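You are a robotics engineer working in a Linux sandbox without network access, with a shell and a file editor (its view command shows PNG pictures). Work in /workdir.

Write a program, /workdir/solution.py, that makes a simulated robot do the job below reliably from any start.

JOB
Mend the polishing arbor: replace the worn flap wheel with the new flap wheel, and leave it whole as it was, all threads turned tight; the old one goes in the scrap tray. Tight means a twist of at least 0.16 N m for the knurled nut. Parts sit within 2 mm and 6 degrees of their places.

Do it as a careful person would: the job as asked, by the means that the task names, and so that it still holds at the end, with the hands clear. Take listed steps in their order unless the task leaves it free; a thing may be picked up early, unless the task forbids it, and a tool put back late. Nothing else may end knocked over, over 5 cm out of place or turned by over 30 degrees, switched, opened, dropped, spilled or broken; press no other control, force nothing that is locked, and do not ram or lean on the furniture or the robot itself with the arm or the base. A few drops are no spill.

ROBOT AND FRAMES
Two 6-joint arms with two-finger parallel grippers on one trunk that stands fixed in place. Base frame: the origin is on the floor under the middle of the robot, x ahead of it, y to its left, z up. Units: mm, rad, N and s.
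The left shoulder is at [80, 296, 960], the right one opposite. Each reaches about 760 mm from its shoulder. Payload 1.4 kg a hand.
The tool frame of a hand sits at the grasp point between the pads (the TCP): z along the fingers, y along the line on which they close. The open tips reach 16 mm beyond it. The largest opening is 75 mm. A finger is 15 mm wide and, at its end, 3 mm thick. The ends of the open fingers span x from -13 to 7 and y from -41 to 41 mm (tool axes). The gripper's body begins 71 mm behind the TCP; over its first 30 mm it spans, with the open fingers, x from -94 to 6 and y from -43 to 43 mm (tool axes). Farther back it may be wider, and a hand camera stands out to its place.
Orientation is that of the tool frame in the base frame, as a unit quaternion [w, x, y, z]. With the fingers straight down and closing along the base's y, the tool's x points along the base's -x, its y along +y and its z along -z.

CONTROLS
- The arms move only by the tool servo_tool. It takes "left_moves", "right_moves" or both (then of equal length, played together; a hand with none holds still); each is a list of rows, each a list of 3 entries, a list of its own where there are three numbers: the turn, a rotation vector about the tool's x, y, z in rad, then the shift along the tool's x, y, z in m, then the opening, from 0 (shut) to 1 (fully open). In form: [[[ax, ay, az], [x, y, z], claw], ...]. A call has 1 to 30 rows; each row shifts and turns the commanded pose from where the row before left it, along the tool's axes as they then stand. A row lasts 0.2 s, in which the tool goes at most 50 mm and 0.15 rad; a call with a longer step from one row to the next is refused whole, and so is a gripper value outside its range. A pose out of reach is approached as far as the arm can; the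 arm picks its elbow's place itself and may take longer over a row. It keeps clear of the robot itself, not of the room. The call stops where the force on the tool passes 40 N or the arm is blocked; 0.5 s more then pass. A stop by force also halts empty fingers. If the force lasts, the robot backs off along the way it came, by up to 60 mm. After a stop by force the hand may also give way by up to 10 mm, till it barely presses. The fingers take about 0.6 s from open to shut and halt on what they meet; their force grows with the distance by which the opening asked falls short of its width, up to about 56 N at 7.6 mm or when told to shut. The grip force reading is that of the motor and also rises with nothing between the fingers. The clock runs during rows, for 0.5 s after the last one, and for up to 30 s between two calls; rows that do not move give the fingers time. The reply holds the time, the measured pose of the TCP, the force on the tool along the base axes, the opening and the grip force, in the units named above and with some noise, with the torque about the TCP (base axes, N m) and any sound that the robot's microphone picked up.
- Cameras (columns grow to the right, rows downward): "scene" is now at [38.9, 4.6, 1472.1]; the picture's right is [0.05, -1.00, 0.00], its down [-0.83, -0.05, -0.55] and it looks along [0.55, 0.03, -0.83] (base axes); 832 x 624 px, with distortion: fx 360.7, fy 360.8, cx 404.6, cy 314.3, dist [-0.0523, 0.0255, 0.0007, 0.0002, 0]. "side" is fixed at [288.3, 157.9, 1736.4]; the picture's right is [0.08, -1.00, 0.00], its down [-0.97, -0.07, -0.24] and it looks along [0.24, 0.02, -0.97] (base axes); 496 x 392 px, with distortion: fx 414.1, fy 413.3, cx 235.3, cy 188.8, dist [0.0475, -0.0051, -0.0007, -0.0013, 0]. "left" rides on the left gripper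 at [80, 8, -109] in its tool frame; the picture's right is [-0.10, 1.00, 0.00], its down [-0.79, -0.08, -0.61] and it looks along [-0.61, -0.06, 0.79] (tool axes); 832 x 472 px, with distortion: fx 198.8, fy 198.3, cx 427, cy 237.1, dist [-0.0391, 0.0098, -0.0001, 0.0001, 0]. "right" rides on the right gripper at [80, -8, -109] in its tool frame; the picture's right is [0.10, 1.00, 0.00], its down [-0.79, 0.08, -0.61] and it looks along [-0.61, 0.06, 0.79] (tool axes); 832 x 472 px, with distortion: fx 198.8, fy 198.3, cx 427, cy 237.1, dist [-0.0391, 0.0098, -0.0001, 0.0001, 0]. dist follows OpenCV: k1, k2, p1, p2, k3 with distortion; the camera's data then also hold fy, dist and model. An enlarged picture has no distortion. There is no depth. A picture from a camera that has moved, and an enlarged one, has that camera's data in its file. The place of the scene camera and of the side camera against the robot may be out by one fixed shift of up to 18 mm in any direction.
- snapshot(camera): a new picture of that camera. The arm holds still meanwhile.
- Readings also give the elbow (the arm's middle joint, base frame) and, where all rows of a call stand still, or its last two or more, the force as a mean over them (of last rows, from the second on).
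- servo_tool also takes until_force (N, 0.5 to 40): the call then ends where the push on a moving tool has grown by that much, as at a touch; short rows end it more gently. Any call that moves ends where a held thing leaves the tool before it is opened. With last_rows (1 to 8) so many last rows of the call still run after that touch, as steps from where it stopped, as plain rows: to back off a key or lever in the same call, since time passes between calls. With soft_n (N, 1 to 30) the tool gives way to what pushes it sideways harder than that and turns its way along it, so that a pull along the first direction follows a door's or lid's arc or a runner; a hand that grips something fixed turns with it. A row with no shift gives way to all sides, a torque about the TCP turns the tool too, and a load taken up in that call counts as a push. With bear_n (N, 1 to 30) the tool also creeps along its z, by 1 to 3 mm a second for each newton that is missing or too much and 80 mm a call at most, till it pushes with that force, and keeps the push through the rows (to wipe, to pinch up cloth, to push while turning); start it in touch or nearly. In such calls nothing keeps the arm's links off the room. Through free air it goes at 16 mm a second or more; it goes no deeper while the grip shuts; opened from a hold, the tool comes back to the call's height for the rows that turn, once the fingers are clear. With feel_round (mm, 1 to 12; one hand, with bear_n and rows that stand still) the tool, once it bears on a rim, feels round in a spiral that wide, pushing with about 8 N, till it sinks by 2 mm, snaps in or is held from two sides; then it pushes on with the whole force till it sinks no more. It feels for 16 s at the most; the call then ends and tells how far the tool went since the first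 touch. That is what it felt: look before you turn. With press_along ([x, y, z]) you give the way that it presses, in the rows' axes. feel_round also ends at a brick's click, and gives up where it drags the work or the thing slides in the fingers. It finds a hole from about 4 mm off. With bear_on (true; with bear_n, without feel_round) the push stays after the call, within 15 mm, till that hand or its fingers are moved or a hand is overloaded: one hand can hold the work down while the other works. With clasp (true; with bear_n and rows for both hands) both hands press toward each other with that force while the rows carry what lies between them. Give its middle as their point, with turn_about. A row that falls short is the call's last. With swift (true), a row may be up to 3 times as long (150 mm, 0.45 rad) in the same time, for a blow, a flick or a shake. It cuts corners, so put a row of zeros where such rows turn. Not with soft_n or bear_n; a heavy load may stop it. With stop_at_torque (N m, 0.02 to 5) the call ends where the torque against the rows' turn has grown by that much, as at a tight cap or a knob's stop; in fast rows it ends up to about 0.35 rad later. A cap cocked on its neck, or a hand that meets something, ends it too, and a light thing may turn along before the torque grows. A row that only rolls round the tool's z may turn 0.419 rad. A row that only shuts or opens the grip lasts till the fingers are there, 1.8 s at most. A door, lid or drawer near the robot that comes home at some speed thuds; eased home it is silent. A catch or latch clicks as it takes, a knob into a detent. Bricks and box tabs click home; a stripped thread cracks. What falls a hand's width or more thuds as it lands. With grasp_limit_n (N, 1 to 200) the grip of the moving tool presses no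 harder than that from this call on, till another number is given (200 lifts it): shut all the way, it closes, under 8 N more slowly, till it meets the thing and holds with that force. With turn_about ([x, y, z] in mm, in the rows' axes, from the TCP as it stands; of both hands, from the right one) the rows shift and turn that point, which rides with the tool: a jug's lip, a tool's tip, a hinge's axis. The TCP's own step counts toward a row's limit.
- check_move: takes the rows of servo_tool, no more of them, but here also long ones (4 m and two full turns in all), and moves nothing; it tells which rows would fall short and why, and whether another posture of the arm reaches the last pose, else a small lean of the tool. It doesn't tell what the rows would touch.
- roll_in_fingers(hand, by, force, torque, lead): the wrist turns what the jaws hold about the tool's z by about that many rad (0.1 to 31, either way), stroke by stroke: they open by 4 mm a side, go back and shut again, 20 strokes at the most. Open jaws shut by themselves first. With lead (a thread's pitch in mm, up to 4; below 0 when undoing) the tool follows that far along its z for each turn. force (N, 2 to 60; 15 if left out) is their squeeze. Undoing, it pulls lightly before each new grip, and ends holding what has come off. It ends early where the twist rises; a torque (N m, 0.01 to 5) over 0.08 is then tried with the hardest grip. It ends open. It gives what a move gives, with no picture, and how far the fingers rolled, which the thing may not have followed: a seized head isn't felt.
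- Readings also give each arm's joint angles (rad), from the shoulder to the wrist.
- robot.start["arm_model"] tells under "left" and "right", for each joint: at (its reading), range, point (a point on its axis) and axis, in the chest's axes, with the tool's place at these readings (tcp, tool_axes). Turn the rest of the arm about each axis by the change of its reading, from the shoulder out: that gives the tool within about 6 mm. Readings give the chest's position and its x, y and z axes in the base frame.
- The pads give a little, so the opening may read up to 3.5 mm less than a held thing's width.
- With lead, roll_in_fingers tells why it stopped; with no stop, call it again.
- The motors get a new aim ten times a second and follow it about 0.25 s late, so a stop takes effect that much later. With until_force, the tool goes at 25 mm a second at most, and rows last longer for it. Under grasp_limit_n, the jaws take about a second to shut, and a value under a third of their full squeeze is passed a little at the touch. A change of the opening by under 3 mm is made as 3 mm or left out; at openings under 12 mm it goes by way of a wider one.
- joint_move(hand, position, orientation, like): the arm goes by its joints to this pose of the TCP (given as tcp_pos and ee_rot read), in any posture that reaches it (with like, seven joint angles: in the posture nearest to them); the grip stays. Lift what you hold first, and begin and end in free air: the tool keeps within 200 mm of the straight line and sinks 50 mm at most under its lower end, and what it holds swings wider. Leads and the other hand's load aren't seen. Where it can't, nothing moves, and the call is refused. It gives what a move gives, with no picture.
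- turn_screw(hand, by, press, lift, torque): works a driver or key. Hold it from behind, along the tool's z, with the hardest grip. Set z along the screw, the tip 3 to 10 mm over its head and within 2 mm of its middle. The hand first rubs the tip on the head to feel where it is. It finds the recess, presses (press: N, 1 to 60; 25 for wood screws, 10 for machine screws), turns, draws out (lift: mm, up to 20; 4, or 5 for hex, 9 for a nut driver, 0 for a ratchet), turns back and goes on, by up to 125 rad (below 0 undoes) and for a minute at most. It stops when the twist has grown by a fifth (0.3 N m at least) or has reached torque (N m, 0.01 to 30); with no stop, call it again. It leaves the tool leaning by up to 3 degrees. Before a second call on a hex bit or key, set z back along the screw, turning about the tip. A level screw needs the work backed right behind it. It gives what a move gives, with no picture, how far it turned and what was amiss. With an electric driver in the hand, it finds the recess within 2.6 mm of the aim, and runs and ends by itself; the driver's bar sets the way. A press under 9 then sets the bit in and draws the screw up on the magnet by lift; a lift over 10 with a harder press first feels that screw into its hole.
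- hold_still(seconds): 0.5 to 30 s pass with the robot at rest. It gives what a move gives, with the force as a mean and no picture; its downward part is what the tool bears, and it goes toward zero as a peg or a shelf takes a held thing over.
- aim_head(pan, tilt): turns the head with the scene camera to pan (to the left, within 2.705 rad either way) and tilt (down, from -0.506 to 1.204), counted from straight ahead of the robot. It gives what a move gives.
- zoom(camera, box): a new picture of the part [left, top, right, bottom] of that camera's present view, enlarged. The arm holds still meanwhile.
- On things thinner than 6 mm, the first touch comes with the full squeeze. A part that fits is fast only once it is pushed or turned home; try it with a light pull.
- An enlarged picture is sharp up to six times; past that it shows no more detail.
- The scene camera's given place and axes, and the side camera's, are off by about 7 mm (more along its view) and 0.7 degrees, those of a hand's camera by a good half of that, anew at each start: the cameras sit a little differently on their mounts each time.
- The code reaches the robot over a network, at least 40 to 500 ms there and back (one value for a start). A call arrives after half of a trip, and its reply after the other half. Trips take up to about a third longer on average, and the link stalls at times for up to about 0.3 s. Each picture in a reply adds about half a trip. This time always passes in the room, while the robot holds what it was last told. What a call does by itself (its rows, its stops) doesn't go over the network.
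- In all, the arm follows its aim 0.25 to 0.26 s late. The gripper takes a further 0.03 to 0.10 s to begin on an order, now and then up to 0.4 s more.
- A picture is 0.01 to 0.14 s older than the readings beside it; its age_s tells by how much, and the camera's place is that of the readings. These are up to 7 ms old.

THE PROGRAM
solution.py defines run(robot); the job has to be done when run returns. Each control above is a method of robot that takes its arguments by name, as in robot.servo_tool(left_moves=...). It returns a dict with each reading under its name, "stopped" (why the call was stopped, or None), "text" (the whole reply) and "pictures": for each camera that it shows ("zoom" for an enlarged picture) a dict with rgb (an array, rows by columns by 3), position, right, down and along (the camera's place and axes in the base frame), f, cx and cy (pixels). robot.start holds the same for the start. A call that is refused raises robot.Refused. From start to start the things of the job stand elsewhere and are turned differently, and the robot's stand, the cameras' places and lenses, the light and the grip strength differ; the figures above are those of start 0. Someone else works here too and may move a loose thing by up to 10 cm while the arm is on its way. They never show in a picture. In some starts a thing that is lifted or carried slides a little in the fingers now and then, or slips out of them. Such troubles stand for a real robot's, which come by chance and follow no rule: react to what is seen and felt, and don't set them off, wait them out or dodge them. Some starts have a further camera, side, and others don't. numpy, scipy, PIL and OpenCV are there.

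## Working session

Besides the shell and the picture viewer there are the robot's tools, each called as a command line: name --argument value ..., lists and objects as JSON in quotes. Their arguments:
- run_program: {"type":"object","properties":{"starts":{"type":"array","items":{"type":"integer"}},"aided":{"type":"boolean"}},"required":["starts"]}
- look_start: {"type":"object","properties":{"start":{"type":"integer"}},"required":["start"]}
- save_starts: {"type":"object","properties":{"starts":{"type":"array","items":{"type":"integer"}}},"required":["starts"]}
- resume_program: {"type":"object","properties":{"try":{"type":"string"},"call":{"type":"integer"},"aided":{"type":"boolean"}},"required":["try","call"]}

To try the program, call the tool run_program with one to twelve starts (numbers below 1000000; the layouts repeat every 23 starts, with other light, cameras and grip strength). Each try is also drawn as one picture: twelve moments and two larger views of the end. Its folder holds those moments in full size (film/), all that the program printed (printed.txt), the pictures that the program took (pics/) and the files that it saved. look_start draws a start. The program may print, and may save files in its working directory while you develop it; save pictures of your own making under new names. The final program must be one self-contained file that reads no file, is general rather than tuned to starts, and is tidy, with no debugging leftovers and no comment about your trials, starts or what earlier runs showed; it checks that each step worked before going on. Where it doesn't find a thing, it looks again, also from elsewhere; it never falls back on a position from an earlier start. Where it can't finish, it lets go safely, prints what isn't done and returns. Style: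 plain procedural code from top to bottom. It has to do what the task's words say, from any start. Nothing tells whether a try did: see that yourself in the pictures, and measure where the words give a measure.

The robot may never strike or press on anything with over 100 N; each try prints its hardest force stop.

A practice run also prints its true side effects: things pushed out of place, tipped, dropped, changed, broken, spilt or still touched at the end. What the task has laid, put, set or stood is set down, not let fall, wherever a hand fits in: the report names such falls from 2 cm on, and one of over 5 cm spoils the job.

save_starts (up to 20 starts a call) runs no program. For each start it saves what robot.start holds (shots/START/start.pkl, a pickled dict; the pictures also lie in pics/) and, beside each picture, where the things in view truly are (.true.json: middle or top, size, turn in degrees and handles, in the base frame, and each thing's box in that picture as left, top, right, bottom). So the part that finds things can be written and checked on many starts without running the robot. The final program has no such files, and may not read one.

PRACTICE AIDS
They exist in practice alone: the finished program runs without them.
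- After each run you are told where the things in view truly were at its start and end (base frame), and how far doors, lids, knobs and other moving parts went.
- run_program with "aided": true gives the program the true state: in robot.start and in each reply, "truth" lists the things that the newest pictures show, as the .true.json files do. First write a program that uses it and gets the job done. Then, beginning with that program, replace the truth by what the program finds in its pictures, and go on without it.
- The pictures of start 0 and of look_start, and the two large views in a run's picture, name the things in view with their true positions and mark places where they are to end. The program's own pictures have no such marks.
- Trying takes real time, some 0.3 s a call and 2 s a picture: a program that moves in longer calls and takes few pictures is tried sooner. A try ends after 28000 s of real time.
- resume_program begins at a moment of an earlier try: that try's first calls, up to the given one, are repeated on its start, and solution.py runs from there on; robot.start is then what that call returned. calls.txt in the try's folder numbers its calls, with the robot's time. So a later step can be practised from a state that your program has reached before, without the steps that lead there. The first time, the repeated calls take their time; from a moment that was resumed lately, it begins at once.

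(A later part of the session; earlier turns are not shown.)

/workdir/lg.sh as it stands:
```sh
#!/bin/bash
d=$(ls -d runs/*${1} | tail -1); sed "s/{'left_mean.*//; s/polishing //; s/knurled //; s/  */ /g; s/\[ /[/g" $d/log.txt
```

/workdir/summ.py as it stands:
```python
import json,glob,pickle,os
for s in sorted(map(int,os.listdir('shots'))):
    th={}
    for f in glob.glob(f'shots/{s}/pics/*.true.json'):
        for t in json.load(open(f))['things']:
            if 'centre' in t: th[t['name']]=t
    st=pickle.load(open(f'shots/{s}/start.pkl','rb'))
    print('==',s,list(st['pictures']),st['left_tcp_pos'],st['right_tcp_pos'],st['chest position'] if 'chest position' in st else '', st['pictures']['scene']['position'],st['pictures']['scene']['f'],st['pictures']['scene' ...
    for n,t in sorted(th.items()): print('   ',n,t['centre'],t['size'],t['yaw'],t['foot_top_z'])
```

```bash
cd /workdir && python3 summ.py; cat dbg.py mont.py t2.py; cat shots/0/pics/000_scene.true.json; ls runs; ./lg.sh | head -80
```

```text
== 0 ['scene', 'right', 'left', 'side'] [307.6, 245.9, 1002.1] [268.4, -46.4, 1002.4] [0.1, 0.0, 960.1] [  38.9    4.6 1472.1] 360.7 (624, 832, 3) 198.8 (472, 832, 3)
    arbor flange [451.0, 165.0, 847.0] [40.0, 40.0, 11.0] -92.0 [842.0, 853.0]
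    fleece wheel [451.0, 165.0, 832.0] [56.0, 56.0, 20.0] -92.0 [822.0, 842.0]
    knurled nut [451.0, 165.0, 861.0] [30.0, 30.0, 16.0] -92.0 [853.0, 869.0]
    new flap wheel [591.0, 58.0, 755.0] [56.0, 56.0, 30.0] 146.0 [740.0, 770.0]
    polishing arbor [451.0, 165.0, 804.0] [72.0, 72.0, 127.0] -92.0 [740.0, 867.0]
    scrap tray [535.0, -110.0, 757.0] [150.0, 130.0, 35.0] -90.0 [740.0, 775.0]
    small flap wheel [555.0, -260.0, 750.0] [50.0, 50.0, 20.0] -103.0 [740.0, 760.0]
    worn flap wheel [451.0, 165.0, 807.0] [56.0, 56.0, 30.0] -92.0 [792.0, 822.0]
== 1 ['scene', 'right', 'left', 'side'] [285.3, 175.7, 1002.3] [261.8, -79.3, 1002.5] [0.0, 0.2, 960.0] [  36.1    6.8 1469.3] 335.2 (624, 832, 3) 198.8 (472, 832, 3)
    arbor flange [423.0, 26.0, 847.0] [40.0, 40.0, 11.0] -60.0 [842.0, 853.0]
    fleece wheel [423.0, 26.0, 832.0] [56.0, 56.0, 20.0] -60.0 [822.0, 842.0]
    knurled nut [423.0, 26.0, 861.0] [30.0, 30.0, 16.0] -60.0 [853.0, 869.0]
    leaflet [575.0, 290.0, 873.0] [420.0, 193.0, 265.0] -41.0 [740.0, 1005.0]
    new flap wheel [448.0, 157.0, 755.0] [56.0, 56.0, 30.0] -41.0 [740.0, 770.0]
    polishing arbor [423.0, 26.0, 804.0] [72.0, 72.0, 127.0] -60.0 [740.0, 867.0]
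    scrap tray [598.0, -124.0, 757.0] [150.0, 130.0, 35.0] -45.0 [740.0, 775.0]
    worn flap wheel [423.0, 26.0, 807.0] [56.0, 56.0, 30.0] -60.0 [792.0, 822.0]
== 2 ['scene', 'right', 'left', 'side'] [324.6, 226.2, 1002.4] [265.6, -57.6, 1002.6] [-0.1, -0.1, 960.1] [  38.8   -2.3 1471.8] 395.3 (624, 832, 3) 198.8 (472, 832, 3)
    arbor flange [527.0, 174.0, 847.0] [40.0, 40.0, 11.0] -69.0 [842.0, 853.0]
    fleece wheel [527.0, 174.0, 832.0] [56.0, 56.0, 20.0] -69.0 [822.0, 842.0]
    knurled nut [527.0, 174.0, 861.0] [30.0, 30.0, 16.0] -69.0 [853.0, 869.0]
    leaflet [728.0, 163.0, 873.0] [420.0, 193.0, 265.0] -92.0 [740.0, 1005.0]
    new flap wheel [409.0, 75.0, 755.0] [56.0, 56.0, 30.0] 91.0 [740.0, 770.0]
    polishing arbor [527.0, 174.0, 804.0] [72.0, 72.0, 127.0] -69.0 [740.0, 867.0]
    polishing compound bar [375.0, 480.0, 750.0] [85.0, 36.0, 20.0] -79.0 [740.0, 760.0]
    scrap tray [435.0, -210.0, 757.0] [150.0, 130.0, 35.0] -90.0 [740.0, 775.0]
    small flap wheel [455.0, -360.0, 750.0] [50.0, 50.0, 20.0] -103.0 [740.0, 760.0]
    worn flap wheel [527.0, 174.0, 807.0] [56.0, 56.0, 30.0] -69.0 [792.0, 822.0]
== 3 ['scene', 'right', 'left', 'side'] [277.5, 184.4, 1001.6] [304.7, -137.0, 1002.1] [0.1, -0.1, 959.9] [  41.3  -10.3 1475. ] 336.8 (624, 832, 3) 198.8 (472, 832, 3)
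    arbor flange [411.0, 62.0, 847.0] [40.0, 40.0, 11.0] -125.0 [842.0, 853.0]
    fleece wheel [411.0, 62.0, 832.0] [56.0, 56.0, 20.0] -125.0 [822.0, 842.0]
    knurled nut [411.0, 62.0, 861.0] [30.0, 30.0, 16.0] -125.0 [853.0, 869.0]
    leaflet [626.0, -306.0, 873.0] [420.0, 193.0, 265.0] -139.0 [740.0, 1005.0]
    new flap wheel [550.0, 21.0, 755.0] [56.0, 56.0, 30.0] -49.0 [740.0, 770.0]
    polishing arbor [411.0, 62.0, 804.0] [72.0, 72.0, 127.0] -125.0 [740.0, 867.0]
    scrap tray [476.0, -125.0, 757.0] [150.0, 130.0, 35.0] -46.0 [740.0, 775.0]
    small flap wheel [138.0, -364.0, 750.0] [50.0, 50.0, 20.0] -148.0 [740.0, 760.0]
    worn flap wheel [411.0, 62.0, 807.0] [56.0, 56.0, 30.0] -125.0 [792.0, 822.0]
== 4 ['scene', 'right', 'left', 'side'] [280.1, 176.8, 1001.9] [265.5, -67.7, 1002.1] [-0.1, -0.1, 960.0] [  32.6  -37.5 1474.1] 361.5 (624, 832, 3) 198.8 (472, 832, 3)
    arbor flange [482.0, 94.0, 847.0] [40.0, 40.0, 11.0] -124.0 [842.0, 853.0]
    fleece wheel [482.0, 94.0, 832.0] [56.0, 56.0, 20.0] -124.0 [822.0, 842.0]
    knurled nut [482.0, 94.0, 861.0] [30.0, 30.0, 16.0] -124.0 [853.0, 869.0]
    leaflet [663.0, 68.0, 873.0] [420.0, 193.0, 265.0] -94.0 [740.0, 1005.0]
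    new flap wheel [358.0, 45.0, 755.0] [56.0, 56.0, 30.0] -12.0 [740.0, 770.0]
    polishing arbor [482.0, 94.0, 804.0] [72.0, 72.0, 127.0] -124.0 [740.0, 867.0]
    polishing compound bar [375.0, 380.0, 750.0] [85.0, 36.0, 20.0] -79.0 [740.0, 760.0]
    scrap tray [435.0, -310.0, 757.0] [150.0, 130.0, 35.0] -90.0 [740.0, 775.0]
    worn flap wheel [482.0, 94.0, 807.0] [56.0, 56.0, 30.0] -124.0 [792.0, 822.0]
== 5 ['scene', 'right', 'left', 'side'] [278.7, 182.8, 1001.9] [266.3, -65.6, 1022.7] [-0.1, 0.0, 959.9] [  31.    -3.2 1464.6] 347.4 (624, 832, 3) 198.8 (472, 832, 3)
    arbor flange [366.0, 136.0, 847.0] [40.0, 40.0, 11.0] -34.0 [842.0, 853.0]
    fleece wheel [366.0, 136.0, 832.0] [56.0, 56.0, 20.0] -34.0 [822.0, 842.0]
    knurled nut [366.0, 136.0, 861.0] [30.0, 30.0, 16.0] -34.0 [853.0, 869.0]
    new flap wheel [470.0, -5.0, 755.0] [56.0, 56.0, 30.0] -124.0 [740.0, 770.0]
    polishing arbor [366.0, 136.0, 804.0] [72.0, 72.0, 127.0] -34.0 [740.0, 867.0]
    polishing compound bar [325.0, 430.0, 750.0] [85.0, 36.0, 20.0] -79.0 [740.0, 760.0]
    scrap tray [385.0, -260.0, 757.0] [150.0, 130.0, 35.0] -90.0 [740.0, 775.0]
    worn flap wheel [366.0, 136.0, 807.0] [56.0, 56.0, 30.0] -34.0 [792.0, 822.0]
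== 6 ['scene', 'right', 'left', 'side'] [298.0, 153.0, 1001.8] [262.9, -76.5, 1002.3] [0.0, 0.1, 960.0] [ 3.8800e+01 -4.0000e-01  1.4718e+03] 325.5 (624, 832, 3) 198.8 (472, 832, 3)
    arbor flange [516.0, 34.0, 847.0] [40.0, 40.0, 11.0] -77.0 [842.0, 853.0]
    fleece wheel [516.0, 34.0, 832.0] [56.0, 56.0, 20.0] -77.0 [822.0, 842.0]
    knurled nut [516.0, 34.0, 861.0] [30.0, 30.0, 16.0] -77.0 [853.0, 869.0]
    new flap wheel [471.0, 253.0, 755.0] [56.0, 56.0, 30.0] 8.0 [740.0, 770.0]
    polishing arbor [516.0, 34.0, 804.0] [72.0, 72.0, 127.0] -77.0 [740.0, 867.0]
    polishing compound bar [425.0, 380.0, 750.0] [85.0, 36.0, 20.0] -79.0 [740.0, 760.0]
    scrap tray [485.0, -310.0, 757.0] [150.0, 130.0, 35.0] -90.0 [740.0, 775.0]
    worn flap wheel [516.0, 34.0, 807.0] [56.0, 56.0, 30.0] -77.0 [792.0, 822.0]
== 7 ['scene', 'right', 'left', 'side'] [322.4, 229.5, 1002.2] [268.9, -39.6, 1003.1] [-0.0, 0.1, 960.0] [  36.3   16.4 1470.8] 399.5 (624, 832, 3) 198.8 (472, 832, 3)
    arbor flange [482.0, 87.0, 847.0] [40.0, 40.0, 11.0] -116.0 [842.0, 853.0]
    fleece wheel [482.0, 87.0, 832.0] [56.0, 56.0, 20.0] -116.0 [822.0, 842.0]
    knurled nut [482.0, 87.0, 861.0] [30.0, 30.0, 16.0] -116.0 [853.0, 869.0]
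    new flap wheel [555.0, 340.0, 755.0] [56.0, 56.0, 30.0] -3.0 [740.0, 770.0]
    polishing arbor [482.0, 87.0, 804.0] [72.0, 72.0, 127.0] -116.0 [740.0, 867.0]
    polishing compound bar [425.0, 530.0, 750.0] [85.0, 36.0, 20.0] -79.0 [740.0, 760.0]
    scrap tray [485.0, -160.0, 757.0] [150.0, 130.0, 35.0] -90.0 [740.0, 775.0]
    small flap wheel [505.0, -310.0, 750.0] [50.0, 50.0, 20.0] -103.0 [740.0, 760.0]
    worn flap wheel [482.0, 87.0, 807.0] [56.0, 56.0, 30.0] -116.0 [792.0, 822.0]
== 8 ['scene', 'right', 'left', 'side'] [287.4, 167.0, 1001.6] [263.2, -75.4, 1002.4] [-0.2, 0.1, 959.9] [  40.2   -5.9 1473.4] 446.8 (624, 832, 3) 198.8 (472, 832, 3)
    arbor flange [502.0, 41.0, 847.0] [40.0, 40.0, 11.0] -125.0 [842.0, 853.0]
    fleece wheel [502.0, 41.0, 832.0] [56.0, 56.0, 20.0] -125.0 [822.0, 842.0]
    knurled nut [502.0, 41.0, 861.0] [30.0, 30.0, 16.0] -125.0 [853.0, 869.0]
    new flap wheel [524.0, 262.0, 755.0] [56.0, 56.0, 30.0] -166.0 [740.0, 770.0]
    polishing arbor [502.0, 41.0, 804.0] [72.0, 72.0, 127.0] -125.0 [740.0, 867.0]
    polishing compound bar [475.0, 480.0, 750.0] [85.0, 36.0, 20.0] -79.0 [740.0, 760.0]
    scrap tray [535.0, -210.0, 757.0] [150.0, 130.0, 35.0] -90.0 [740.0, 775.0]
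    worn flap wheel [502.0, 41.0, 807.0] [56.0, 56.0, 30.0] -125.0 [792.0, 822.0]
== 9 ['scene', 'right', 'left', 'side'] [213.7, 508.0, 1001.5] [271.3, -18.9, 1003.2] [0.1, -0.0, 960.1] [  41.3    6.7 1474.7] 445.5 (624, 832, 3) 198.8 (472, 832, 3)
    arbor flange [524.0, 196.0, 847.0] [40.0, 40.0, 11.0] -78.0 [842.0, 853.0]
    fleece wheel [524.0, 196.0, 832.0] [56.0, 56.0, 20.0] -78.0 [822.0, 842.0]
    knurled nut [524.0, 196.0, 861.0] [30.0, 30.0, 16.0] -78.0 [853.0, 869.0]
    new flap wheel [663.0, 216.0, 755.0] [56.0, 56.0, 30.0] -91.0 [740.0, 770.0]
    polishing arbor [524.0, 196.0, 804.0] [72.0, 72.0, 127.0] -78.0 [740.0, 867.0]
    polishing compound bar [525.0, 530.0, 750.0] [85.0, 36.0, 20.0] -79.0 [740.0, 760.0]
    scrap tray [585.0, -160.0, 757.0] [150.0, 130.0, 35.0] -90.0 [740.0, 775.0]
    worn flap wheel [524.0, 196.0, 807.0] [56.0, 56.0, 30.0] -78.0 [792.0, 822.0]
== 10 ['scene', 'right', 'left', 'side'] [301.8, 143.3, 1002.2] [310.3, -122.4, 1002.3] [-0.2, 0.1, 960.0] [  28.5  -21.8 1465. ] 451.4 (624, 832, 3) 198.8 (472, 832, 3)
    arbor flange [462.0, 48.0, 847.0] [40.0, 40.0, 11.0] 172.0 [842.0, 853.0]
    fleece wheel [462.0, 48.0, 832.0] [56.0, 56.0, 20.0] 172.0 [822.0, 842.0]
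    knurled nut [462.0, 48.0, 861.0] [30.0, 30.0, 16.0] 172.0 [853.0, 869.0]
    leaflet [685.0, -178.0, 873.0] [420.0, 193.0, 265.0] -131.0 [740.0, 1005.0]
    new flap wheel [598.0, 79.0, 755.0] [56.0, 56.0, 30.0] 179.0 [740.0, 770.0]
    polishing arbor [462.0, 48.0, 804.0] [72.0, 72.0, 127.0] 172.0 [740.0, 867.0]
    scrap tray [300.0, -244.0, 757.0] [150.0, 130.0, 35.0] -135.0 [740.0, 775.0]
    small flap wheel [209.0, -364.0, 750.0] [50.0, 50.0, 20.0] -148.0 [740.0, 760.0]
    worn flap wheel [462.0, 48.0, 807.0] [56.0, 56.0, 30.0] 172.0 [792.0, 822.0]
== 11 ['scene', 'right', 'left', 'side'] [291.7, 164.7, 1002.3] [268.5, -42.9, 1003.4] [0.2, 0.1, 960.0] [  39.7   -3.6 1472.7] 348.5 (624, 832, 3) 198.8 (472, 832, 3)
    arbor flange [393.0, 124.0, 847.0] [40.0, 40.0, 11.0] -127.0 [842.0, 853.0]
    fleece wheel [393.0, 124.0, 832.0] [56.0, 56.0, 20.0] -127.0 [822.0, 842.0]
    knurled nut [393.0, 124.0, 861.0] [30.0, 30.0, 16.0] -127.0 [853.0, 869.0]
    new flap wheel [429.0, 236.0, 755.0] [56.0, 56.0, 30.0] 165.0 [740.0, 770.0]
    polishing arbor [393.0, 124.0, 804.0] [72.0, 72.0, 127.0] -127.0 [740.0, 867.0]
    polishing compound bar [375.0, 430.0, 750.0] [85.0, 36.0, 20.0] -79.0 [740.0, 760.0]
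    scrap tray [435.0, -260.0, 757.0] [150.0, 130.0, 35.0] -90.0 [740.0, 775.0]
    worn flap wheel [393.0, 124.0, 807.0] [56.0, 56.0, 30.0] -127.0 [792.0, 822.0]
== 12 ['scene', 'right', 'left', 'side'] [301.6, 335.6, 1001.0] [396.4, -297.9, 884.9] [-0.0, -0.1, 959.8] [  32.1   25.6 1469.1] 326.3 (624, 832, 3) 198.8 (472, 832, 3)
    arbor flange [396.0, 162.0, 847.0] [40.0, 40.0, 11.0] -10.0 [842.0, 853.0]
    fleece wheel [396.0, 162.0, 832.0] [56.0, 56.0, 20.0] -10.0 [822.0, 842.0]
    knurled nut [396.0, 162.0, 861.0] [30.0, 30.0, 16.0] -10.0 [853.0, 869.0]
    leaflet [769.0, -73.0, 873.0] [420.0, 193.0, 265.0] -81.0 [740.0, 1005.0]
    new flap wheel [346.0, 277.0, 755.0] [56.0, 56.0, 30.0] -52.0 [740.0, 770.0]
    polishing arbor [396.0, 162.0, 804.0] [72.0, 72.0, 127.0] -10.0 [740.0, 867.0]
    polishing compound bar [375.0, 430.0, 750.0] [85.0, 36.0, 20.0] -79.0 [740.0, 760.0]
    scrap tray [512.0, -10.0, 757.0] [150.0, 130.0, 35.0] -59.0 [740.0, 775.0]
    small flap wheel [455.0, -410.0, 750.0] [50.0, 50.0, 20.0] -103.0 [740.0, 760.0]
    worn flap wheel [396.0, 162.0, 807.0] [56.0, 56.0, 30.0] -10.0 [792.0, 822.0]
== 13 ['scene', 'right', 'left', 'side'] [282.1, 275.1, 1001.5] [268.7, -41.4, 1003.1] [-0.0, 0.1, 960.0] [  38.2   13.  1472.3] 345.6 (624, 832, 3) 198.8 (472, 832, 3)
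    arbor flange [447.0, 213.0, 847.0] [40.0, 40.0, 11.0] -68.0 [842.0, 853.0]
    fleece wheel [447.0, 213.0, 832.0] [56.0, 56.0, 20.0] -68.0 [822.0, 842.0]
    knurled nut [447.0, 213.0, 861.0] [30.0, 30.0, 16.0] -68.0 [853.0, 869.0]
    new flap wheel [618.0, 301.0, 755.0] [56.0, 56.0, 30.0] -27.0 [740.0, 770.0]
    polishing arbor [447.0, 213.0, 804.0] [72.0, 72.0, 127.0] -68.0 [740.0, 867.0]
    polishing compound bar [475.0, 480.0, 750.0] [85.0, 36.0, 20.0] -79.0 [740.0, 760.0]
    scrap tray [535.0, -210.0, 757.0] [150.0, 130.0, 35.0] -90.0 [740.0, 775.0]
    worn flap wheel [447.0, 213.0, 807.0] [56.0, 56.0, 30.0] -68.0 [792.0, 822.0]
== 14 ['scene', 'right', 'left', 'side'] [294.5, 261.8, 1001.4] [272.3, -14.8, 1003.0] [0.1, 0.1, 960.0] [  35.8   13.7 1469.9] 384.0 (624, 832, 3) 198.8 (472, 832, 3)
    arbor flange [372.0, 151.0, 847.0] [40.0, 40.0, 11.0] -73.0 [842.0, 853.0]
    fleece wheel [372.0, 151.0, 832.0] [56.0, 56.0, 20.0] -73.0 [822.0, 842.0]
    knurled nut [372.0, 151.0, 861.0] [30.0, 30.0, 16.0] -73.0 [853.0, 869.0]
    new flap wheel [556.0, 475.0, 755.0] [56.0, 56.0, 30.0] -12.0 [740.0, 770.0]
    polishing arbor [372.0, 151.0, 804.0] [72.0, 72.0, 127.0] -73.0 [740.0, 867.0]
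    polishing compound bar [375.0, 530.0, 750.0] [85.0, 36.0, 20.0] -79.0 [740.0, 760.0]
    scrap tray [435.0, -160.0, 757.0] [150.0, 130.0, 35.0] -90.0 [740.0, 775.0]
    small flap wheel [455.0, -310.0, 750.0] [50.0, 50.0, 20.0] -103.0 [740.0, 760.0]
    worn flap wheel [372.0, 151.0, 807.0] [56.0, 56.0, 30.0] -73.0 [792.0, 822.0]
== 15 ['scene', 'right', 'left', 'side'] [322.7, 227.9, 1001.8] [271.1, -15.5, 1002.7] [0.0, -0.0, 959.9] [  39.2    7.1 1472.4] 394.0 (624, 832, 3) 198.8 (472, 832, 3)
    arbor flange [449.0, 169.0, 847.0] [40.0, 40.0, 11.0] -161.0 [842.0, 853.0]
    fleece wheel [449.0, 169.0, 832.0] [56.0, 56.0, 20.0] -161.0 [822.0, 842.0]
    knurled nut [449.0, 169.0, 861.0] [30.0, 30.0, 16.0] -161.0 [853.0, 869.0]
    new flap wheel [555.0, 316.0, 755.0] [56.0, 56.0, 30.0] 120.0 [740.0, 770.0]
    polishing arbor [449.0, 169.0, 804.0] [72.0, 72.0, 127.0] -161.0 [740.0, 867.0]
    polishing compound bar [475.0, 480.0, 750.0] [85.0, 36.0, 20.0] -79.0 [740.0, 760.0]
    scrap tray [535.0, -210.0, 757.0] [150.0, 130.0, 35.0] -90.0 [740.0, 775.0]
    worn flap wheel [449.0, 169.0, 807.0] [56.0, 56.0, 30.0] -161.0 [792.0, 822.0]
== 16 ['scene', 'right', 'left', 'side'] [264.0, 292.6, 1000.8] [270.5, -28.2, 1003.2] [0.3, 0.0, 960.0] [  31.3   18.8 1466.8] 389.5 (624, 832, 3) 198.8 (472, 832, 3)
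    arbor flange [427.0, 203.0, 847.0] [40.0, 40.0, 11.0] -51.0 [842.0, 853.0]
    fleece wheel [427.0, 203.0, 832.0] [56.0, 56.0, 20.0] -51.0 [822.0, 842.0]
    knurled nut [427.0, 203.0, 861.0] [30.0, 30.0, 16.0] -51.0 [853.0, 869.0]
    leaflet [656.0, 252.0, 873.0] [420.0, 193.0, 265.0] -84.0 [740.0, 1005.0]
    new flap wheel [357.0, 375.0, 755.0] [56.0, 56.0, 30.0] -53.0 [740.0, 770.0]
    polishing arbor [427.0, 203.0, 804.0] [72.0, 72.0, 127.0] -51.0 [740.0, 867.0]
    polishing compound bar [375.0, 530.0, 750.0] [85.0, 36.0, 20.0] -79.0 [740.0, 760.0]
    scrap tray [435.0, -160.0, 757.0] [150.0, 130.0, 35.0] -90.0 [740.0, 775.0]
    small flap wheel [455.0, -310.0, 750.0] [50.0, 50.0, 20.0] -103.0 [740.0, 760.0]
    worn flap wheel [427.0, 203.0, 807.0] [56.0, 56.0, 30.0] -51.0 [792.0, 822.0]
== 17 ['scene', 'right', 'left', 'side'] [313.8, 240.7, 1002.0] [267.9, -46.5, 1002.7] [0.1, 0.2, 960.1] [  31.7   -7.4 1465.4] 439.4 (624, 832, 3) 198.8 (472, 832, 3)
    arbor flange [496.0, 192.0, 847.0] [40.0, 40.0, 11.0] -54.0 [842.0, 853.0]
< truncated lines 167-235 >
....0, 1005.0]
    new flap wheel [448.0, 157.0, 755.0] [56.0, 56.0, 30.0] -41.0 [740.0, 770.0]
    polishing arbor [423.0, 26.0, 804.0] [72.0, 72.0, 127.0] -60.0 [740.0, 867.0]
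    scrap tray [598.0, -124.0, 757.0] [150.0, 130.0, 35.0] -45.0 [740.0, 775.0]
    worn flap wheel [423.0, 26.0, 807.0] [56.0, 56.0, 30.0] -60.0 [792.0, 822.0]
== 25 ['scene', 'right', 'left', 'side'] [281.3, 181.0, 1026.0] [263.0, -76.3, 1002.5] [0.1, -0.1, 959.8] [ 3.7500e+01 -7.0000e-01  1.4704e+03] 341.9 (624, 832, 3) 198.8 (472, 832, 3)
    arbor flange [527.0, 174.0, 847.0] [40.0, 40.0, 11.0] -69.0 [842.0, 853.0]
    fleece wheel [527.0, 174.0, 832.0] [56.0, 56.0, 20.0] -69.0 [822.0, 842.0]
    knurled nut [527.0, 174.0, 861.0] [30.0, 30.0, 16.0] -69.0 [853.0, 869.0]
    new flap wheel [409.0, 75.0, 755.0] [56.0, 56.0, 30.0] 91.0 [740.0, 770.0]
    polishing arbor [527.0, 174.0, 804.0] [72.0, 72.0, 127.0] -69.0 [740.0, 867.0]
    polishing compound bar [375.0, 480.0, 750.0] [85.0, 36.0, 20.0] -79.0 [740.0, 760.0]
    scrap tray [435.0, -210.0, 757.0] [150.0, 130.0, 35.0] -90.0 [740.0, 775.0]
    small flap wheel [455.0, -360.0, 750.0] [50.0, 50.0, 20.0] -103.0 [740.0, 760.0]
    worn flap wheel [527.0, 174.0, 807.0] [56.0, 56.0, 30.0] -69.0 [792.0, 822.0]
== 46 ['scene', 'right', 'left', 'side'] [301.4, 256.2, 1001.3] [265.4, -68.7, 1002.2] [0.1, -0.1, 960.3] [  36.9   14.2 1471. ] 343.7 (624, 832, 3) 198.8 (472, 832, 3)
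    arbor flange [451.0, 165.0, 847.0] [40.0, 40.0, 11.0] -92.0 [842.0, 853.0]
    fleece wheel [451.0, 165.0, 832.0] [56.0, 56.0, 20.0] -92.0 [822.0, 842.0]
    knurled nut [451.0, 165.0, 861.0] [30.0, 30.0, 16.0] -92.0 [853.0, 869.0]
    new flap wheel [591.0, 58.0, 755.0] [56.0, 56.0, 30.0] 146.0 [740.0, 770.0]
    polishing arbor [451.0, 165.0, 804.0] [72.0, 72.0, 127.0] -92.0 [740.0, 867.0]
    polishing compound bar [475.0, 580.0, 750.0] [85.0, 36.0, 20.0] -79.0 [740.0, 760.0]
    scrap tray [535.0, -110.0, 757.0] [150.0, 130.0, 35.0] -90.0 [740.0, 775.0]
    small flap wheel [555.0, -260.0, 750.0] [50.0, 50.0, 20.0] -103.0 [740.0, 760.0]
    worn flap wheel [451.0, 165.0, 807.0] [56.0, 56.0, 30.0] -92.0 [792.0, 822.0]
== 47 ['scene', 'right', 'left', 'side'] [255.2, 99.1, 1002.3] [308.0, -125.8, 1002.4] [-0.0, -0.0, 960.0] [3.7500e+01 1.4000e+00 1.4705e+03] 447.5 (624, 832, 3) 198.8 (472, 832, 3)
    arbor flange [423.0, 26.0, 847.0] [40.0, 40.0, 11.0] -60.0 [842.0, 853.0]
    fleece wheel [423.0, 26.0, 832.0] [56.0, 56.0, 20.0] -60.0 [822.0, 842.0]
    knurled nut [423.0, 26.0, 861.0] [30.0, 30.0, 16.0] -60.0 [853.0, 869.0]
    leaflet [575.0, 290.0, 873.0] [420.0, 193.0, 265.0] -41.0 [740.0, 1005.0]
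    new flap wheel [448.0, 157.0, 755.0] [56.0, 56.0, 30.0] -41.0 [740.0, 770.0]
    polishing arbor [423.0, 26.0, 804.0] [72.0, 72.0, 127.0] -60.0 [740.0, 867.0]
    scrap tray [598.0, -124.0, 757.0] [150.0, 130.0, 35.0] -45.0 [740.0, 775.0]
    worn flap wheel [423.0, 26.0, 807.0] [56.0, 56.0, 30.0] -60.0 [792.0, 822.0]
import numpy as np, cv2, pickle, json, glob
from scipy.spatial.transform import Rotation as Rot
np.set_printoptions(precision=2,suppress=True,linewidth=200)
from mont import mont
def loadpic(f):
    p=json.load(open(f[:-4]+'.json')); p['rgb']=cv2.imread(f)[...,::-1]; return p
def overlay(G,view,rows,paints,k=2,pad=25,crop=True,gamma=0.8):
    im=(255*(view['rgb'][...,::-1]/255.)**gamma).astype(np.uint8)
    im=cv2.resize(im,None,fx=k,fy=k,interpolation=cv2.INTER_CUBIC)
    off,st,n,ok=G['edge_offsets'](view,rows,paints,1.5)
    px=G['project'](view,rows[:,0])
    for p,o,s,g in zip(px,off,st,ok):
        if g: cv2.circle(im,tuple(int(v) for v in np.rint(((p+.5)*k-.5)*16)),20,(255,255,0) if abs(o)<1.3 and s>.25 else (255,0,255),-1,cv2.LINE_AA,4)
    if crop and ok.any():
        a=np.maximum(px[ok].min(0)-pad,0)*k;b=(px[ok].max(0)+pad)*k
        im=im[int(a[1]):int(b[1]),int(a[0]):int(b[0])]
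    return im
def tile(ims,cols,out,size=500):
    o=[]
    for im in ims:
        s=size/max(im.shape[:2]); im=cv2.resize(im,None,fx=s,fy=s,interpolation=cv2.INTER_AREA)
        o.append(np.pad(im,((0,size-im.shape[0]),(0,size-im.shape[1]),(0,0))))
    while len(o)%cols:o.append(o[0]*0)
    cv2.imwrite(out,np.vstack([np.hstack(o[i:i+cols]) for i in range(0,len(o),cols)]))
import sys,cv2,numpy as np
def mont(files,cols,w,out,crop=None):
    ims=[]
    for f in files:
        im=cv2.imread(f) if isinstance(f,str) else f
        if crop: im=im[crop[1]:crop[3],crop[0]:crop[2]]
        h=int(im.shape[0]*w/im.shape[1]); im=cv2.resize(im,(w,h),interpolation=cv2.INTER_AREA if w<im.shape[1] else cv2.INTER_CUBIC)
        if isinstance(f,str): cv2.putText(im,f[-28:],(2,12),0,0.4,(0,255,255),1)
        ims.append(im)
    H=max(i.shape[0] for i in ims)
    ims=[np.pad(i,((0,H-i.shape[0]),(0,0),(0,0))) for i in ims]
    while len(ims)%cols: ims.append(np.zeros_like(ims[0]))
    cv2.imwrite(out,np.vstack([np.hstack(ims[i:i+cols]) for i in range(0,len(ims),cols)]))
if __name__=='__main__':
    mont(sys.argv[4:],int(sys.argv[2]),int(sys.argv[3]),sys.argv[1])
from dbg import *
exec(open('vis.py').read()); exec(open('models.py').read())
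import time
ims=[]
for f,A in (('runs/003_start0/pics/015_zoom.png',[451,165]),('runs/003_start0/pics/023_zoom.png',[451,165]),('runs/005_start5/pics/007_zoom.png',[366,136]),('runs/005_start6/pics/031_zoom.png',[516,34])):
    v=make_view(loadpic(f)); sh=lambda a,b:outline(FULL,a,b,v)
    t=time.time()
    foot,ax,q=fit(v,sh,A+[740],[0,0,1],20,20,0.1)
    foot,ax,q=fit(v,sh,foot,ax,0,20,0.1)
    print(foot,np.degrees(ax[:2]),foot+127*ax-(A+[867]),q,time.time()-t)
    rows,p,names=sh(foot,ax); off,st,n,ok=edge_offsets(v,rows,p,2)
    sc=np.linalg.norm(pixel_shifts(v,rows[:,0],n),axis=1)
    print(' '.join('%s:%.2f'%(i,np.median((off/sc)[(names==i)&(st>.25)])) for i in np.unique(names[st>.25])))
    ims.append(overlay(globals(),v,rows,p,3))
tile(ims,2,'v/a.png',750)
{"time_s": 0.0, "things": [{"name": "polishing arbor", "centre": [451.0, 165.0, 804.0], "size": [72.0, 72.0, 127.0], "yaw": -92.0, "tilt": 0, "foot_top_z": [740.0, 867.0], "box": [331, 305, 363, 352]}, {"name": "new flap wheel", "centre": [591.0, 58.0, 755.0], "size": [56.0, 56.0, 30.0], "yaw": 146.0, "tilt": 0, "foot_top_z": [740.0, 770.0], "box": [385, 276, 408, 301]}, {"name": "fleece wheel", "centre": [451.0, 165.0, 832.0], "size": [56.0, 56.0, 20.0], "yaw": -92.0, "tilt": 0, "foot_top_z": [822.0, 842.0], "box": [326, 304, 355, 330]}, {"name": "arbor flange", "centre": [451.0, 165.0, 847.0], "size": [40.0, 40.0, 11.0], "yaw": -92.0, "tilt": 0, "foot_top_z": [842.0, 853.0], "box": [330, 305, 350, 322]}, {"name": "knurled nut", "centre": [451.0, 165.0, 861.0], "size": [30.0, 30.0, 16.0], "yaw": -92.0, "tilt": 0, "foot_top_z": [853.0, 869.0], "box": [331, 300, 347, 317]}, {"name": "worn flap wheel", "centre": [451.0, 165.0, 807.0], "size": [56.0, 56.0, 30.0], "yaw": -92.0, "tilt": 0, "foot_top_z": [792.0, 822.0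], "box": [330, 319, 356, 337]}, {"name": "scrap tray", "top": [535.0, -110.0, 744.0], "size": [144.0, 124.0], "yaw": -90.0}, {"name": "scrap tray", "centre": [535.0, -110.0, 757.0], "size": [150.0, 130.0, 35.0], "yaw": -90.0, "tilt": 0, "foot_top_z": [740.0, 775.0]}, {"name": "small flap wheel", "centre": [555.0, -260.0, 750.0], "size": [50.0, 50.0, 20.0], "yaw": -103.0, "tilt": 0, "foot_top_z": [740.0, 760.0], "box": [515, 295, 538, 317]}]}003_start0
004_start0
004_start1
004_start2
005_start5
005_start6
006_start9
007_start0
008_start1
009_start0
010_start0
 . 3.0 r [245.1 -398. 999.1] lag [-4.9 2. -0.9] [-0.46 0.57 0.11] w 75.0 F [-2.6 1.8 -2.5] M [-0.04 0.01 -0.06] 
 . 4.7 l [309. 248.6 1002.6] lag [1.4 2.7 0.5] [0.46 0.22 0.78] w 75.0 F [2.6 -0.3 3.1] M [0.05 0.07 0.03] 
 . 6.8 l [445.5 170.5 926.9] lag [-5.5 5.5 1.9] [0.01 0.25 -0.02] w 75.0 F [-5.1 2.1 -2. ] M [-0.04 0.01 -0.05] 
fingers left [-1.67 3.7 -1.73] 0.875
 fit#0 [451. 165. 740.] -> [447.79 158.68 742.36] [0.36 1.74] 0.858
 fit#1 [447.79 158.68 742.36] -> [447.79 158.68 742.36] [0.36 1.74] 0.858
arbor [448.96 164.3 742.11] skew [1.74 -0.36 0. ] 0.858
 . 9.7 l [447.6 164.4 898.1] lag [2.62 4.04 7.43] [0.45 -0.72 0.16] w 75.0 F [-2.9 1.4 1.2] M [0.1 0.05 -0.04] 
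 want [-1. 31. 58. -97. -28. 10.] got [3. 45. 52. -88. -22. 11.] lead [7. 11. 13. -15. -10. 8.]
 . 10.8 l [448.6 164.7 898.1] lag [0.52 3.14 -3.72] [0.28 0.75 0.03] w 75.0 F [4.7 -1.7 -0.1] M [0.04 0.02 0.04] 
 want [0. -10. 0. -3. 2. 0.] got [-1. -4. 7. -11. 1. 1.] lead [8. -13. 6. -7. 2. 7.]
 . 11.8 l [449.5 164. 901.4] lag [1.31 3.85 -4.49] [0.57 0.74 0.14] w 75.0 F [3.2 -1.3 1. ] M [0.02 0. 0. ] 
 want [0. -10. 0. 1. -2. 0.] got [-0. -7. -3. 0. -3. 0.] lead [8. -17. 9. -7. -3. 7.]
 fit#2 [448.96 164.3 742.11] -> [448.58 163.12 742.52] [0.04 0.27] 0.821
 fit#3 [448.58 163.12 742.52] -> [448.58 163.12 742.52] [0.04 0.27] 0.818
arbor [448.69 163.87 742.52] skew [2.02 -0.4 -0. ] 0.818
 . 13.9 l [446.7 165.2 887.8] lag [0.67 0.14 -1.03] [0.53 0.57 -0.3 ] w 75.0 F [3. -1.4 0.6] M [0.07 0.07 0.04] 
 want [-3. 4. 71. -76. -10. -1.] got [-5. -4. 63. -67. -10. 1.] lead [-1. -14. 18. -17. -4. 6.]
 . 14.9 l [445.5 165.6 883.3] lag [2.02 0.31 6.8 ] [0.15 -1. -0.13] w 75.0 F [-0.3 -0.3 1. ] M [0.05 0.04 0.04] 
 want [0. 13. 0. 1. -4. 0.] got [-0. 4. 13. -13. -0. 2.] lead [-1. 15. 5. -4. -7. 4.]
 . 16.0 l [446.5 163.2 869.7] lag [4.32 0.21 6.35] [-0.06 -0.65 0.33] w 75.0 F [3.6 -0.7 1.2] M [0.02 0.08 0.06] 
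 want [2. 19. 24. -40. 1. -4.] got [4. 30. 13. -34. -4. -6.] lead [3. 3. 20. -12. -3. -2.]
 . 17.3 l [444.5 164.2 868.6] lag [6.67 -2.67 6.12] [-0.85 -1.2 -0.01] w 75.0 F [2.8 -0.6 1.6] M [-0.03 0. 0.02] 
 want [0. 0. 0. 7. 8. 0.] got [0. 1. 2. 6. 3. -2.] lead [2. 3. 18. 4. 8. -0.]
 . 18.4 l [444. 165.3 868.5] lag [4.25 -2.04 -0.68] [-0.67 -0.16 0.13] w 75.0 F [2.2 -0.3 -0.5] M [-0.09 -0.03 0. ] 
 want [0. -6. 0. -0. 6. 0.] got [-1. -2. 4. -1. 4. 3.] lead [3. -12. 14. 5. 10. -3.]
 . 19.4 l [444.8 166.5 868. ] lag [1.11 0.5 -4.03] [-0.1 0.71 0.17] w 75.0 F [5.4 -1.6 0.2] M [0.02 0.08 0.03] 
 want [0. -6. 0. -4. 1. 0.] got [-2. -1. 4. -6. 4. -2.] lead [4. -18. 11. -4. 6. -1.]
 . 20.5 l [444.3 164.9 869.1] lag [0.38 1.49 -5.88] [0.45 0.91 0.4 ] w 75.0 F [0.7 -1.7 -1. ] M [0.07 0.03 0. ] 
 want [0. -7. 0. -2. -7. 0.] got [2. -4. 1. -1. -5. 3.] lead [3. -21. 9. -5. -4. -3.]
 . 21.6 l [445.2 165.4 871.8] lag [-0.28 0.66 -4.97] [0.2 0.97 0.12] w 75.0 F [2. 0.1 -1.4] M [-0.01 0.05 -0.01] 
 want [0. -4. 0. -3. 3. 0.] got [0. -7. 0. -0. 5. -3.] lead [2. -18. 9. -8. 2. -1.]
 fit#4 [448.69 163.87 742.52] -> [448.8 164.61 742.38] [-0.04 -0.13] 0.809
 fit#5 [448.8 164.61 742.38] -> [448.8 164.61 742.39] [-0.04 -0.13] 0.804
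arbor [448.7 164.33 742.39] skew [1.89 -0.36 -0. ] 0.804
 . 24.6 l [447. 166.8 872.9] lag [-0.09 -0.55 2.11] [0.39 -0.37 0.38] w 41.0 F [-5.7 1. -0.8] M [-0.01 -0.07 0.1 ] 
 . 28.7 l [450.1 164. 870.3] lag [46.75 -13.02 46.46] [-3.33 -12.06 -0.5 ] w 28.9 F [-2.3 1.2 14.8] M [0.03 -0.2 -0.11] 
 truth ('arbor', [450.0, 165.0, 804.0], -91.0, 0) ('nut', [450.0, 165.0, 862.0], -7.0, 0)
 . 32.8 l [447. 169.4 873. ] lag [-0.09 2.05 2.21] [0.49 -0.86 0.41] w 40.8 F [-3.3 0.1 -0.2] M [0. -0.08 0.07] 
 . 36.4 l [449.9 164.4 871.8] lag [20.03 -3.75 20.53] [-1.19 -5.99 -0.5 ] w 28.9 F [-3.7 1.1 5.7] M [0.19 0.08 -0.09] 
 truth ('arbor', [450.0, 165.0, 804.0], -91.0, 0) ('nut', [450.0, 165.0, 862.0], 78.0, 0)
 . 39.9 l [446.3 168.5 872.3] lag [-0.79 1.15 1.51] [0.6 -0.63 0.54] w 40.8 F [-4.9 -0.2 0. ] M [0. -0.06 0.06] 
 . 44.2 l [450.5 163.5 871.9] lag [20.63 -4.65 20.63] [-1.32 -5.9 -0.51] w 28.9 F [0.1 0. 6.4] M [0.21 0.04 -0.07] 
 truth ('arbor', [450.0, 165.0, 804.0], -91.0, 0) ('nut', [450.0, 165.0, 862.0], 163.0, 0)
 . 46.9 l [444.7 166.5 867.4] lag [-0.76 1.06 -3.39] [0.49 0.38 0.42] w 40.8 F [0.9 -0.5 -0.5] M [0.04 0.01 0.03] 
 fit#6 [448.7 164.33 742.39] -> [449.47 165.91 741.4 ] [-0.23 -0.04] 0.819
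 fit#7 [449.02 165.82 855.39] -> [449.25 165.89 856.35] [-0.23 -0.04] 0.777
k 2 nut up [0.23 0.06 1.95]
 truth ('nut', [450.0, 165.0, 862.0], 163.0, 0)
 . 49.6 l [446.5 170.1 873.2] lag [-1.14 1.19 1.45] [0.63 -0.41 0.35] w 40.8 F [-6.2 1.3 -0.7] M [0.01 -0.01 0. ] 
 . 53.3 l [449.7 164.4 872.6] lag [19.27 -5.24 20.38] [-1.75 -5.41 -0.66] w 29.0 F [-3.4 0.4 6.2] M [0.29 -0.06 -0.08] 
 truth ('arbor', [450.0, 165.0, 804.0], -91.0, 0) ('nut', [450.0, 165.0, 863.0], -112.0, 0)
 . 57.0 l [446.5 169.6 874.7] lag [-1.14 0.69 2.95] [0.02 -0.99 0.34] w 41.0 F [-0.5 -0.7 0.5] M [0.04 -0.06 0.05] 
 . 60.6 l [449.9 165.2 873.8] lag [19.47 -4.44 21.58] [-1.58 -6.06 -0.91] w 29.0 F [1.4 -0.7 7.6] M [0.36 0.16 -0.1 ] 
 truth ('arbor', [450.0, 165.0, 804.0], -91.0, 0) ('nut', [450.0, 165.0, 863.0], -27.0, 0)
 . 64.1 l [445.3 170.5 872.6] lag [-2.34 1.59 0.85] [0.14 -0.49 0.58] w 41.0 F [-6.1 2.3 -0.1] M [0. -0.08 0.05] 
 . 67.8 l [448.8 164.1 872.1] lag [18.37 -5.54 19.88] [-1.48 -5.58 -0.64] w 29.1 F [-2.6 -0.1 5.9] M [0.24 -0.1 -0.11] 
 truth ('arbor', [451.0, 165.0, 804.0], -91.0, 0) ('nut', [451.0, 165.0, 864.0], 58.0, 0)
 . 70.5 l [445. 168.1 867.7] lag [-1.02 1.1 -4.05] [0.38 0.4 0.4 ] w 41.1 F [-2.7 0.6 -1.2] M [0.03 -0.06 0.04] 
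 fit#8 [449.47 165.91 741.4 ] -> [449.41 166.01 741. ] [-0.17 -0.02] 0.84
 fit#9 [449.07 165.98 856.35] -> [449.69 165.94 856.91] [-0.17 -0.02] 0.848
k 5 nut up [0.61 -0.03 2.91]
 truth ('nut', [451.0, 165.0, 864.0], 58.0, 0)
 . 73.3 l [446.2 171.7 874. ] lag [-1.89 2.74 1.69] [0.55 -0.73 0.55] w 41.1 F [-4.4 0.2 -0.5] M [0.06 -0.07 0.07] 
 . 77.2 l [448.4 164.4 873.2] lag [17.51 -5.28 20.47] [-1.71 -5.52 -0.78] w 29.0 F [-4.8 0.5 5.4] M [0.27 -0.23 -0.02] 
 truth ('arbor', [451.0, 165.0, 804.0], -91.0, 0) ('nut', [451.0, 165.0, 864.0], 142.0, 0)
 . 80.9 l [445.3 171.5 873.3] lag [-2.79 2.54 0.99] [0.63 -0.67 0.29] w 41.0 F [-5.3 1.3 -1.3] M [0.04 -0.05 0.08] 
 . 84.6 l [448.2 164.7 872.6] lag [17.31 -4.98 19.87] [-1.57 -5.61 -0.77] w 28.9 F [-2. -0.4 6.3] M [0.33 -0.06 -0.08] 
 truth ('arbor', [451.0, 166.0, 804.0], -91.0, 0) ('nut', [451.0, 166.0, 864.0], -134.0, 0)
 . 88.3 l [445.4 172.7 872.5] lag [-2.69 3.74 0.19] [0.64 -0.39 0.4 ] w 40.8 F [-2.6 -0.3 -1. ] M [0.05 -0.06 0.03] 
 . 92.0 l [447.1 164.8 872. ] lag [16.21 -4.88 19.27] [-1.95 -5.46 -0.81] w 29.1 F [-3.3 0.2 7.2] M [0.29 -0.08 -0.14] 
 truth ('arbor', [451.0, 166.0, 804.0], -91.0, 0) ('nut', [451.0, 166.0, 865.0], -49.0, 0)
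 . 94.7 l [444. 168.3 868.7] lag [-2.46 1.24 -3.61] [0.62 0.24 0.22] w 41.1 F [4.7 -2.5 -0.2] M [0.04 0.01 0.05] 
 fit#10 [449.41 166.01 741. ] -> [449.73 165.82 741.35] [-0.26 0.26] 0.835
 fit#11 [449.2 166.35 856.91] -> [450.76 165.59 857.81] [-0.26 0.26] 0.804
k 8 nut up [1.55 -0.76 3.46]
 truth ('nut', [451.0, 165.0, 865.0], -49.0, 0)
 . 97.4 l [445.4 171.6 873.1] lag [-3.76 2.99 -0.11] [0.47 -0.45 0.34] w 41.1 F [-6.3 1.1 -0.8] M [0.07 -0.04 0.07] 
 . 101.1 l [448.5 164.7 872.7] lag [16.51 -4.61 19.16] [-1.71 -5.53 -0.78] w 29.1 F [2.3 -1.9 7.3] M [0.37 0.12 -0.14] 
 truth ('arbor', [451.0, 165.0, 804.0], -91.0, 0) ('nut', [451.0, 166.0, 865.0], 36.0, 0)
```

View /workdir/start0/pics/000_scene.png

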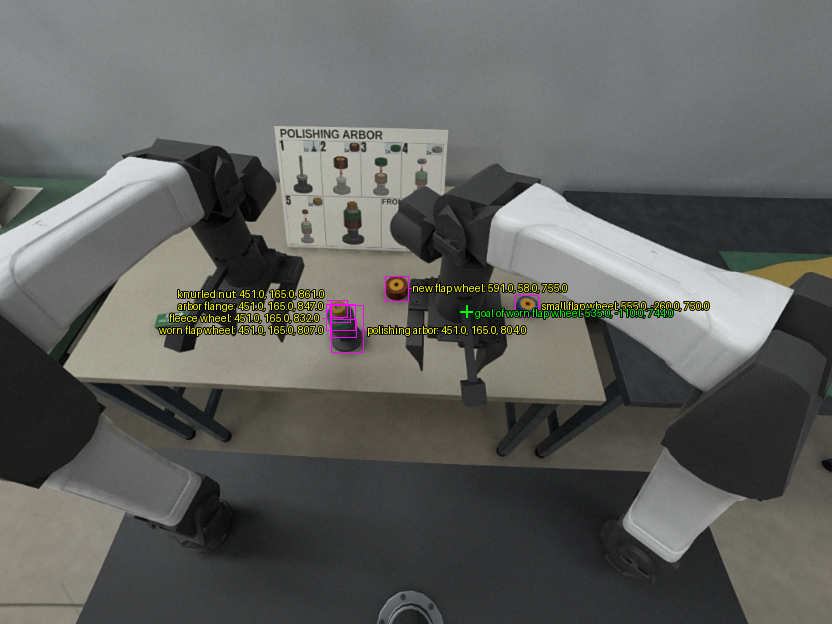

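```bash
cd /workdir && ls -la --time-style=full-iso runs/*/calls.txt; head -c 1500 runs/010_start0/calls.txt; echo; sed -n 30,34p runs/010_start0/calls.txt | cut -c1-900; ls runs/010_start0 runs/010_start0/film; python3 -c "
import pickle,numpy as np
s=pickle.load(open('shots/0/start.pkl','rb'))
m=s['arm_model']['left']
for k in m: print(k,m[k])
print(s.keys())
"
```

```text
-rw-r--r-- 1 agent agent  396 1970-01-01 00:00:00.000000000 +0000 runs/003_start0/calls.txt
-rw-r--r-- 1 agent agent 2069 1970-01-01 00:00:00.000000000 +0000 runs/004_start0/calls.txt
-rw-r--r-- 1 agent agent 2056 1970-01-01 00:00:00.000000000 +0000 runs/004_start1/calls.txt
-rw-r--r-- 1 agent agent 2055 1970-01-01 00:00:00.000000000 +0000 runs/004_start2/calls.txt
-rw-r--r-- 1 agent agent 2310 1970-01-01 00:00:00.000000000 +0000 runs/005_start5/calls.txt
-rw-r--r-- 1 agent agent 2308 1970-01-01 00:00:00.000000000 +0000 runs/005_start6/calls.txt
-rw-r--r-- 1 agent agent  243 1970-01-01 00:00:00.000000000 +0000 runs/006_start9/calls.txt
-rw-r--r-- 1 agent agent  766 1970-01-01 00:00:00.000000000 +0000 runs/007_start0/calls.txt
-rw-r--r-- 1 agent agent 1078 1970-01-01 00:00:00.000000000 +0000 runs/008_start1/calls.txt
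-rw-r--r-- 1 agent agent  778 1970-01-01 00:00:00.000000000 +0000 runs/009_start0/calls.txt
-rw-r--r-- 1 agent agent 2899 1970-01-01 00:00:00.000000000 +0000 runs/010_start0/calls.txt
1 3.0 s servo_tool
2 4.7 s servo_tool
3 6.8 s servo_tool
4 7.2 s zoom
5 7.9 s zoom
6 9.7 s servo_tool
7 10.8 s servo_tool
8 11.8 s servo_tool
9 12.3 s zoom
10 13.9 s servo_tool
11 14.9 s servo_tool
12 16.0 s servo_tool
13 17.3 s servo_tool
14 18.4 s servo_tool
15 19.4 s servo_tool
16 20.5 s servo_tool
17 21.6 s servo_tool
18 21.9 s zoom
19 24.6 s servo_tool
20 28.7 s servo_tool
21 32.8 s servo_tool
22 36.4 s servo_tool
23 39.9 s servo_tool
24 44.2 s servo_tool
25 46.9 s servo_tool
26 47.2 s zoom
27 49.6 s servo_tool
28 53.3 s servo_tool
29 57.0 s servo_tool
30 60.6 s servo_tool
31 64.1 s servo_tool
32 67.8 s servo_tool
33 70.5 s servo_tool
34 70.9 s zoom
35 73.3 s servo_tool
36 77.2 s servo_tool
37 80.9 s servo_tool
38 84.6 s servo_tool
39 88.3 s servo_tool
40 92.0 s servo_tool
41 94.7 s servo_tool
42 95.1 s zoom
43 97.4 s servo_tool
44 101.1 s servo_tool
45 104.8 s servo_tool
46 108.5 s servo_tool
47 112.2 s servo_tool
48 116.1 s servo_tool
49 118.9 s servo_tool
50 119.3 s zoom
51 121.7 s servo_tool
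52 125.4 s servo_tool
53 129.1 s servo_tool
54 132.8 s servo_tool
55 136.4 s servo_tool
56 140.2 s servo_tool
57 142.8 s servo_tool
58 143.2 s zoom
59 145.6 s servo_tool
60 149.3 s servo_tool
61 153.0 s servo_tool
62 156.7 s servo_tool
63 160.3 s servo_tool
64 164.0 s servo_tool
65 166.6 s servo_tool
66 167.0 s zoom
67 169.3 s servo_tool
68 173.0 s servo_tool
69 176.7 s servo_tool
70 180.4 s servo_tool
71 184.1 s servo_tool
72 187.8 s servo_tool
73 190.7 s servo_tool
74 191.0 s z
30 60.6 s servo_tool
31 64.1 s servo_tool
32 67.8 s servo_tool
33 70.5 s servo_tool
34 70.9 s zoom
runs/010_start0:
calls.txt
film
film.png
fits.pkl
log.txt
pics
printed.txt
solution.py

runs/010_start0/film:
00_0s.png
01_17s.png
02_47s.png
03_68s.png
04_88s.png
05_116s.png
06_140s.png
07_180s.png
08_215s.png
09_252s.png
10_317s.png
11_340s.png
at [0.17942, 0.0925, 0.0, 1.64061, 1.40447, 1.56312, 0.17977]
range [[-2.58309, 3.01942], [-1.53589, 2.05949], [0.0, 0.0], [0.03491, 3.05433], [-1.53589, 1.53589], [0.03491, 3.10669], [-2.05949, 2.05949]]
point [[60.0, 300.0, -40.9], [79.7, 296.4, 0.0], [79.7, 296.4, 0.0], [103.7, 292.1, 262.9], [351.1, 247.2, 282.5], [390.3, 240.1, 208.6], [351.5, 246.8, 173.2]]
axis [[0.0, 0.0, -1.0], [0.1785, 0.9839, 0.0], [0.0, 0.0, 0.0], [0.1785, 0.9839, 0.0], [0.1785, 0.9839, 0.0], [0.9839, -0.1785, 0.004], [-0.0025, 0.0082, 1.0]]
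slides [False, False, False, False, False, False, False]
tcp [307.8, 245.8, 42.1]
tool_axes [[-1.0, -0.0003, -0.0025], [-0.0003, 1.0, -0.0082], [0.0025, -0.0082, -1.0]]
dict_keys(['stopped', 'text', 't', 'left_tcp_pos', 'left_ee_rot', 'left_ft_force', 'left_moment', 'left_width', 'left_gripper_force', 'left_joint angles', 'left_elbow', 'right_tcp_pos', 'right_ee_rot', 'right_ft_force', 'right_moment', 'right_width', 'right_gripper_force', 'right_joint angles', 'right_elbow', 'chest position', 'chest axes', 'head pan, tilt', 'pictures', 'arm_model'])
```

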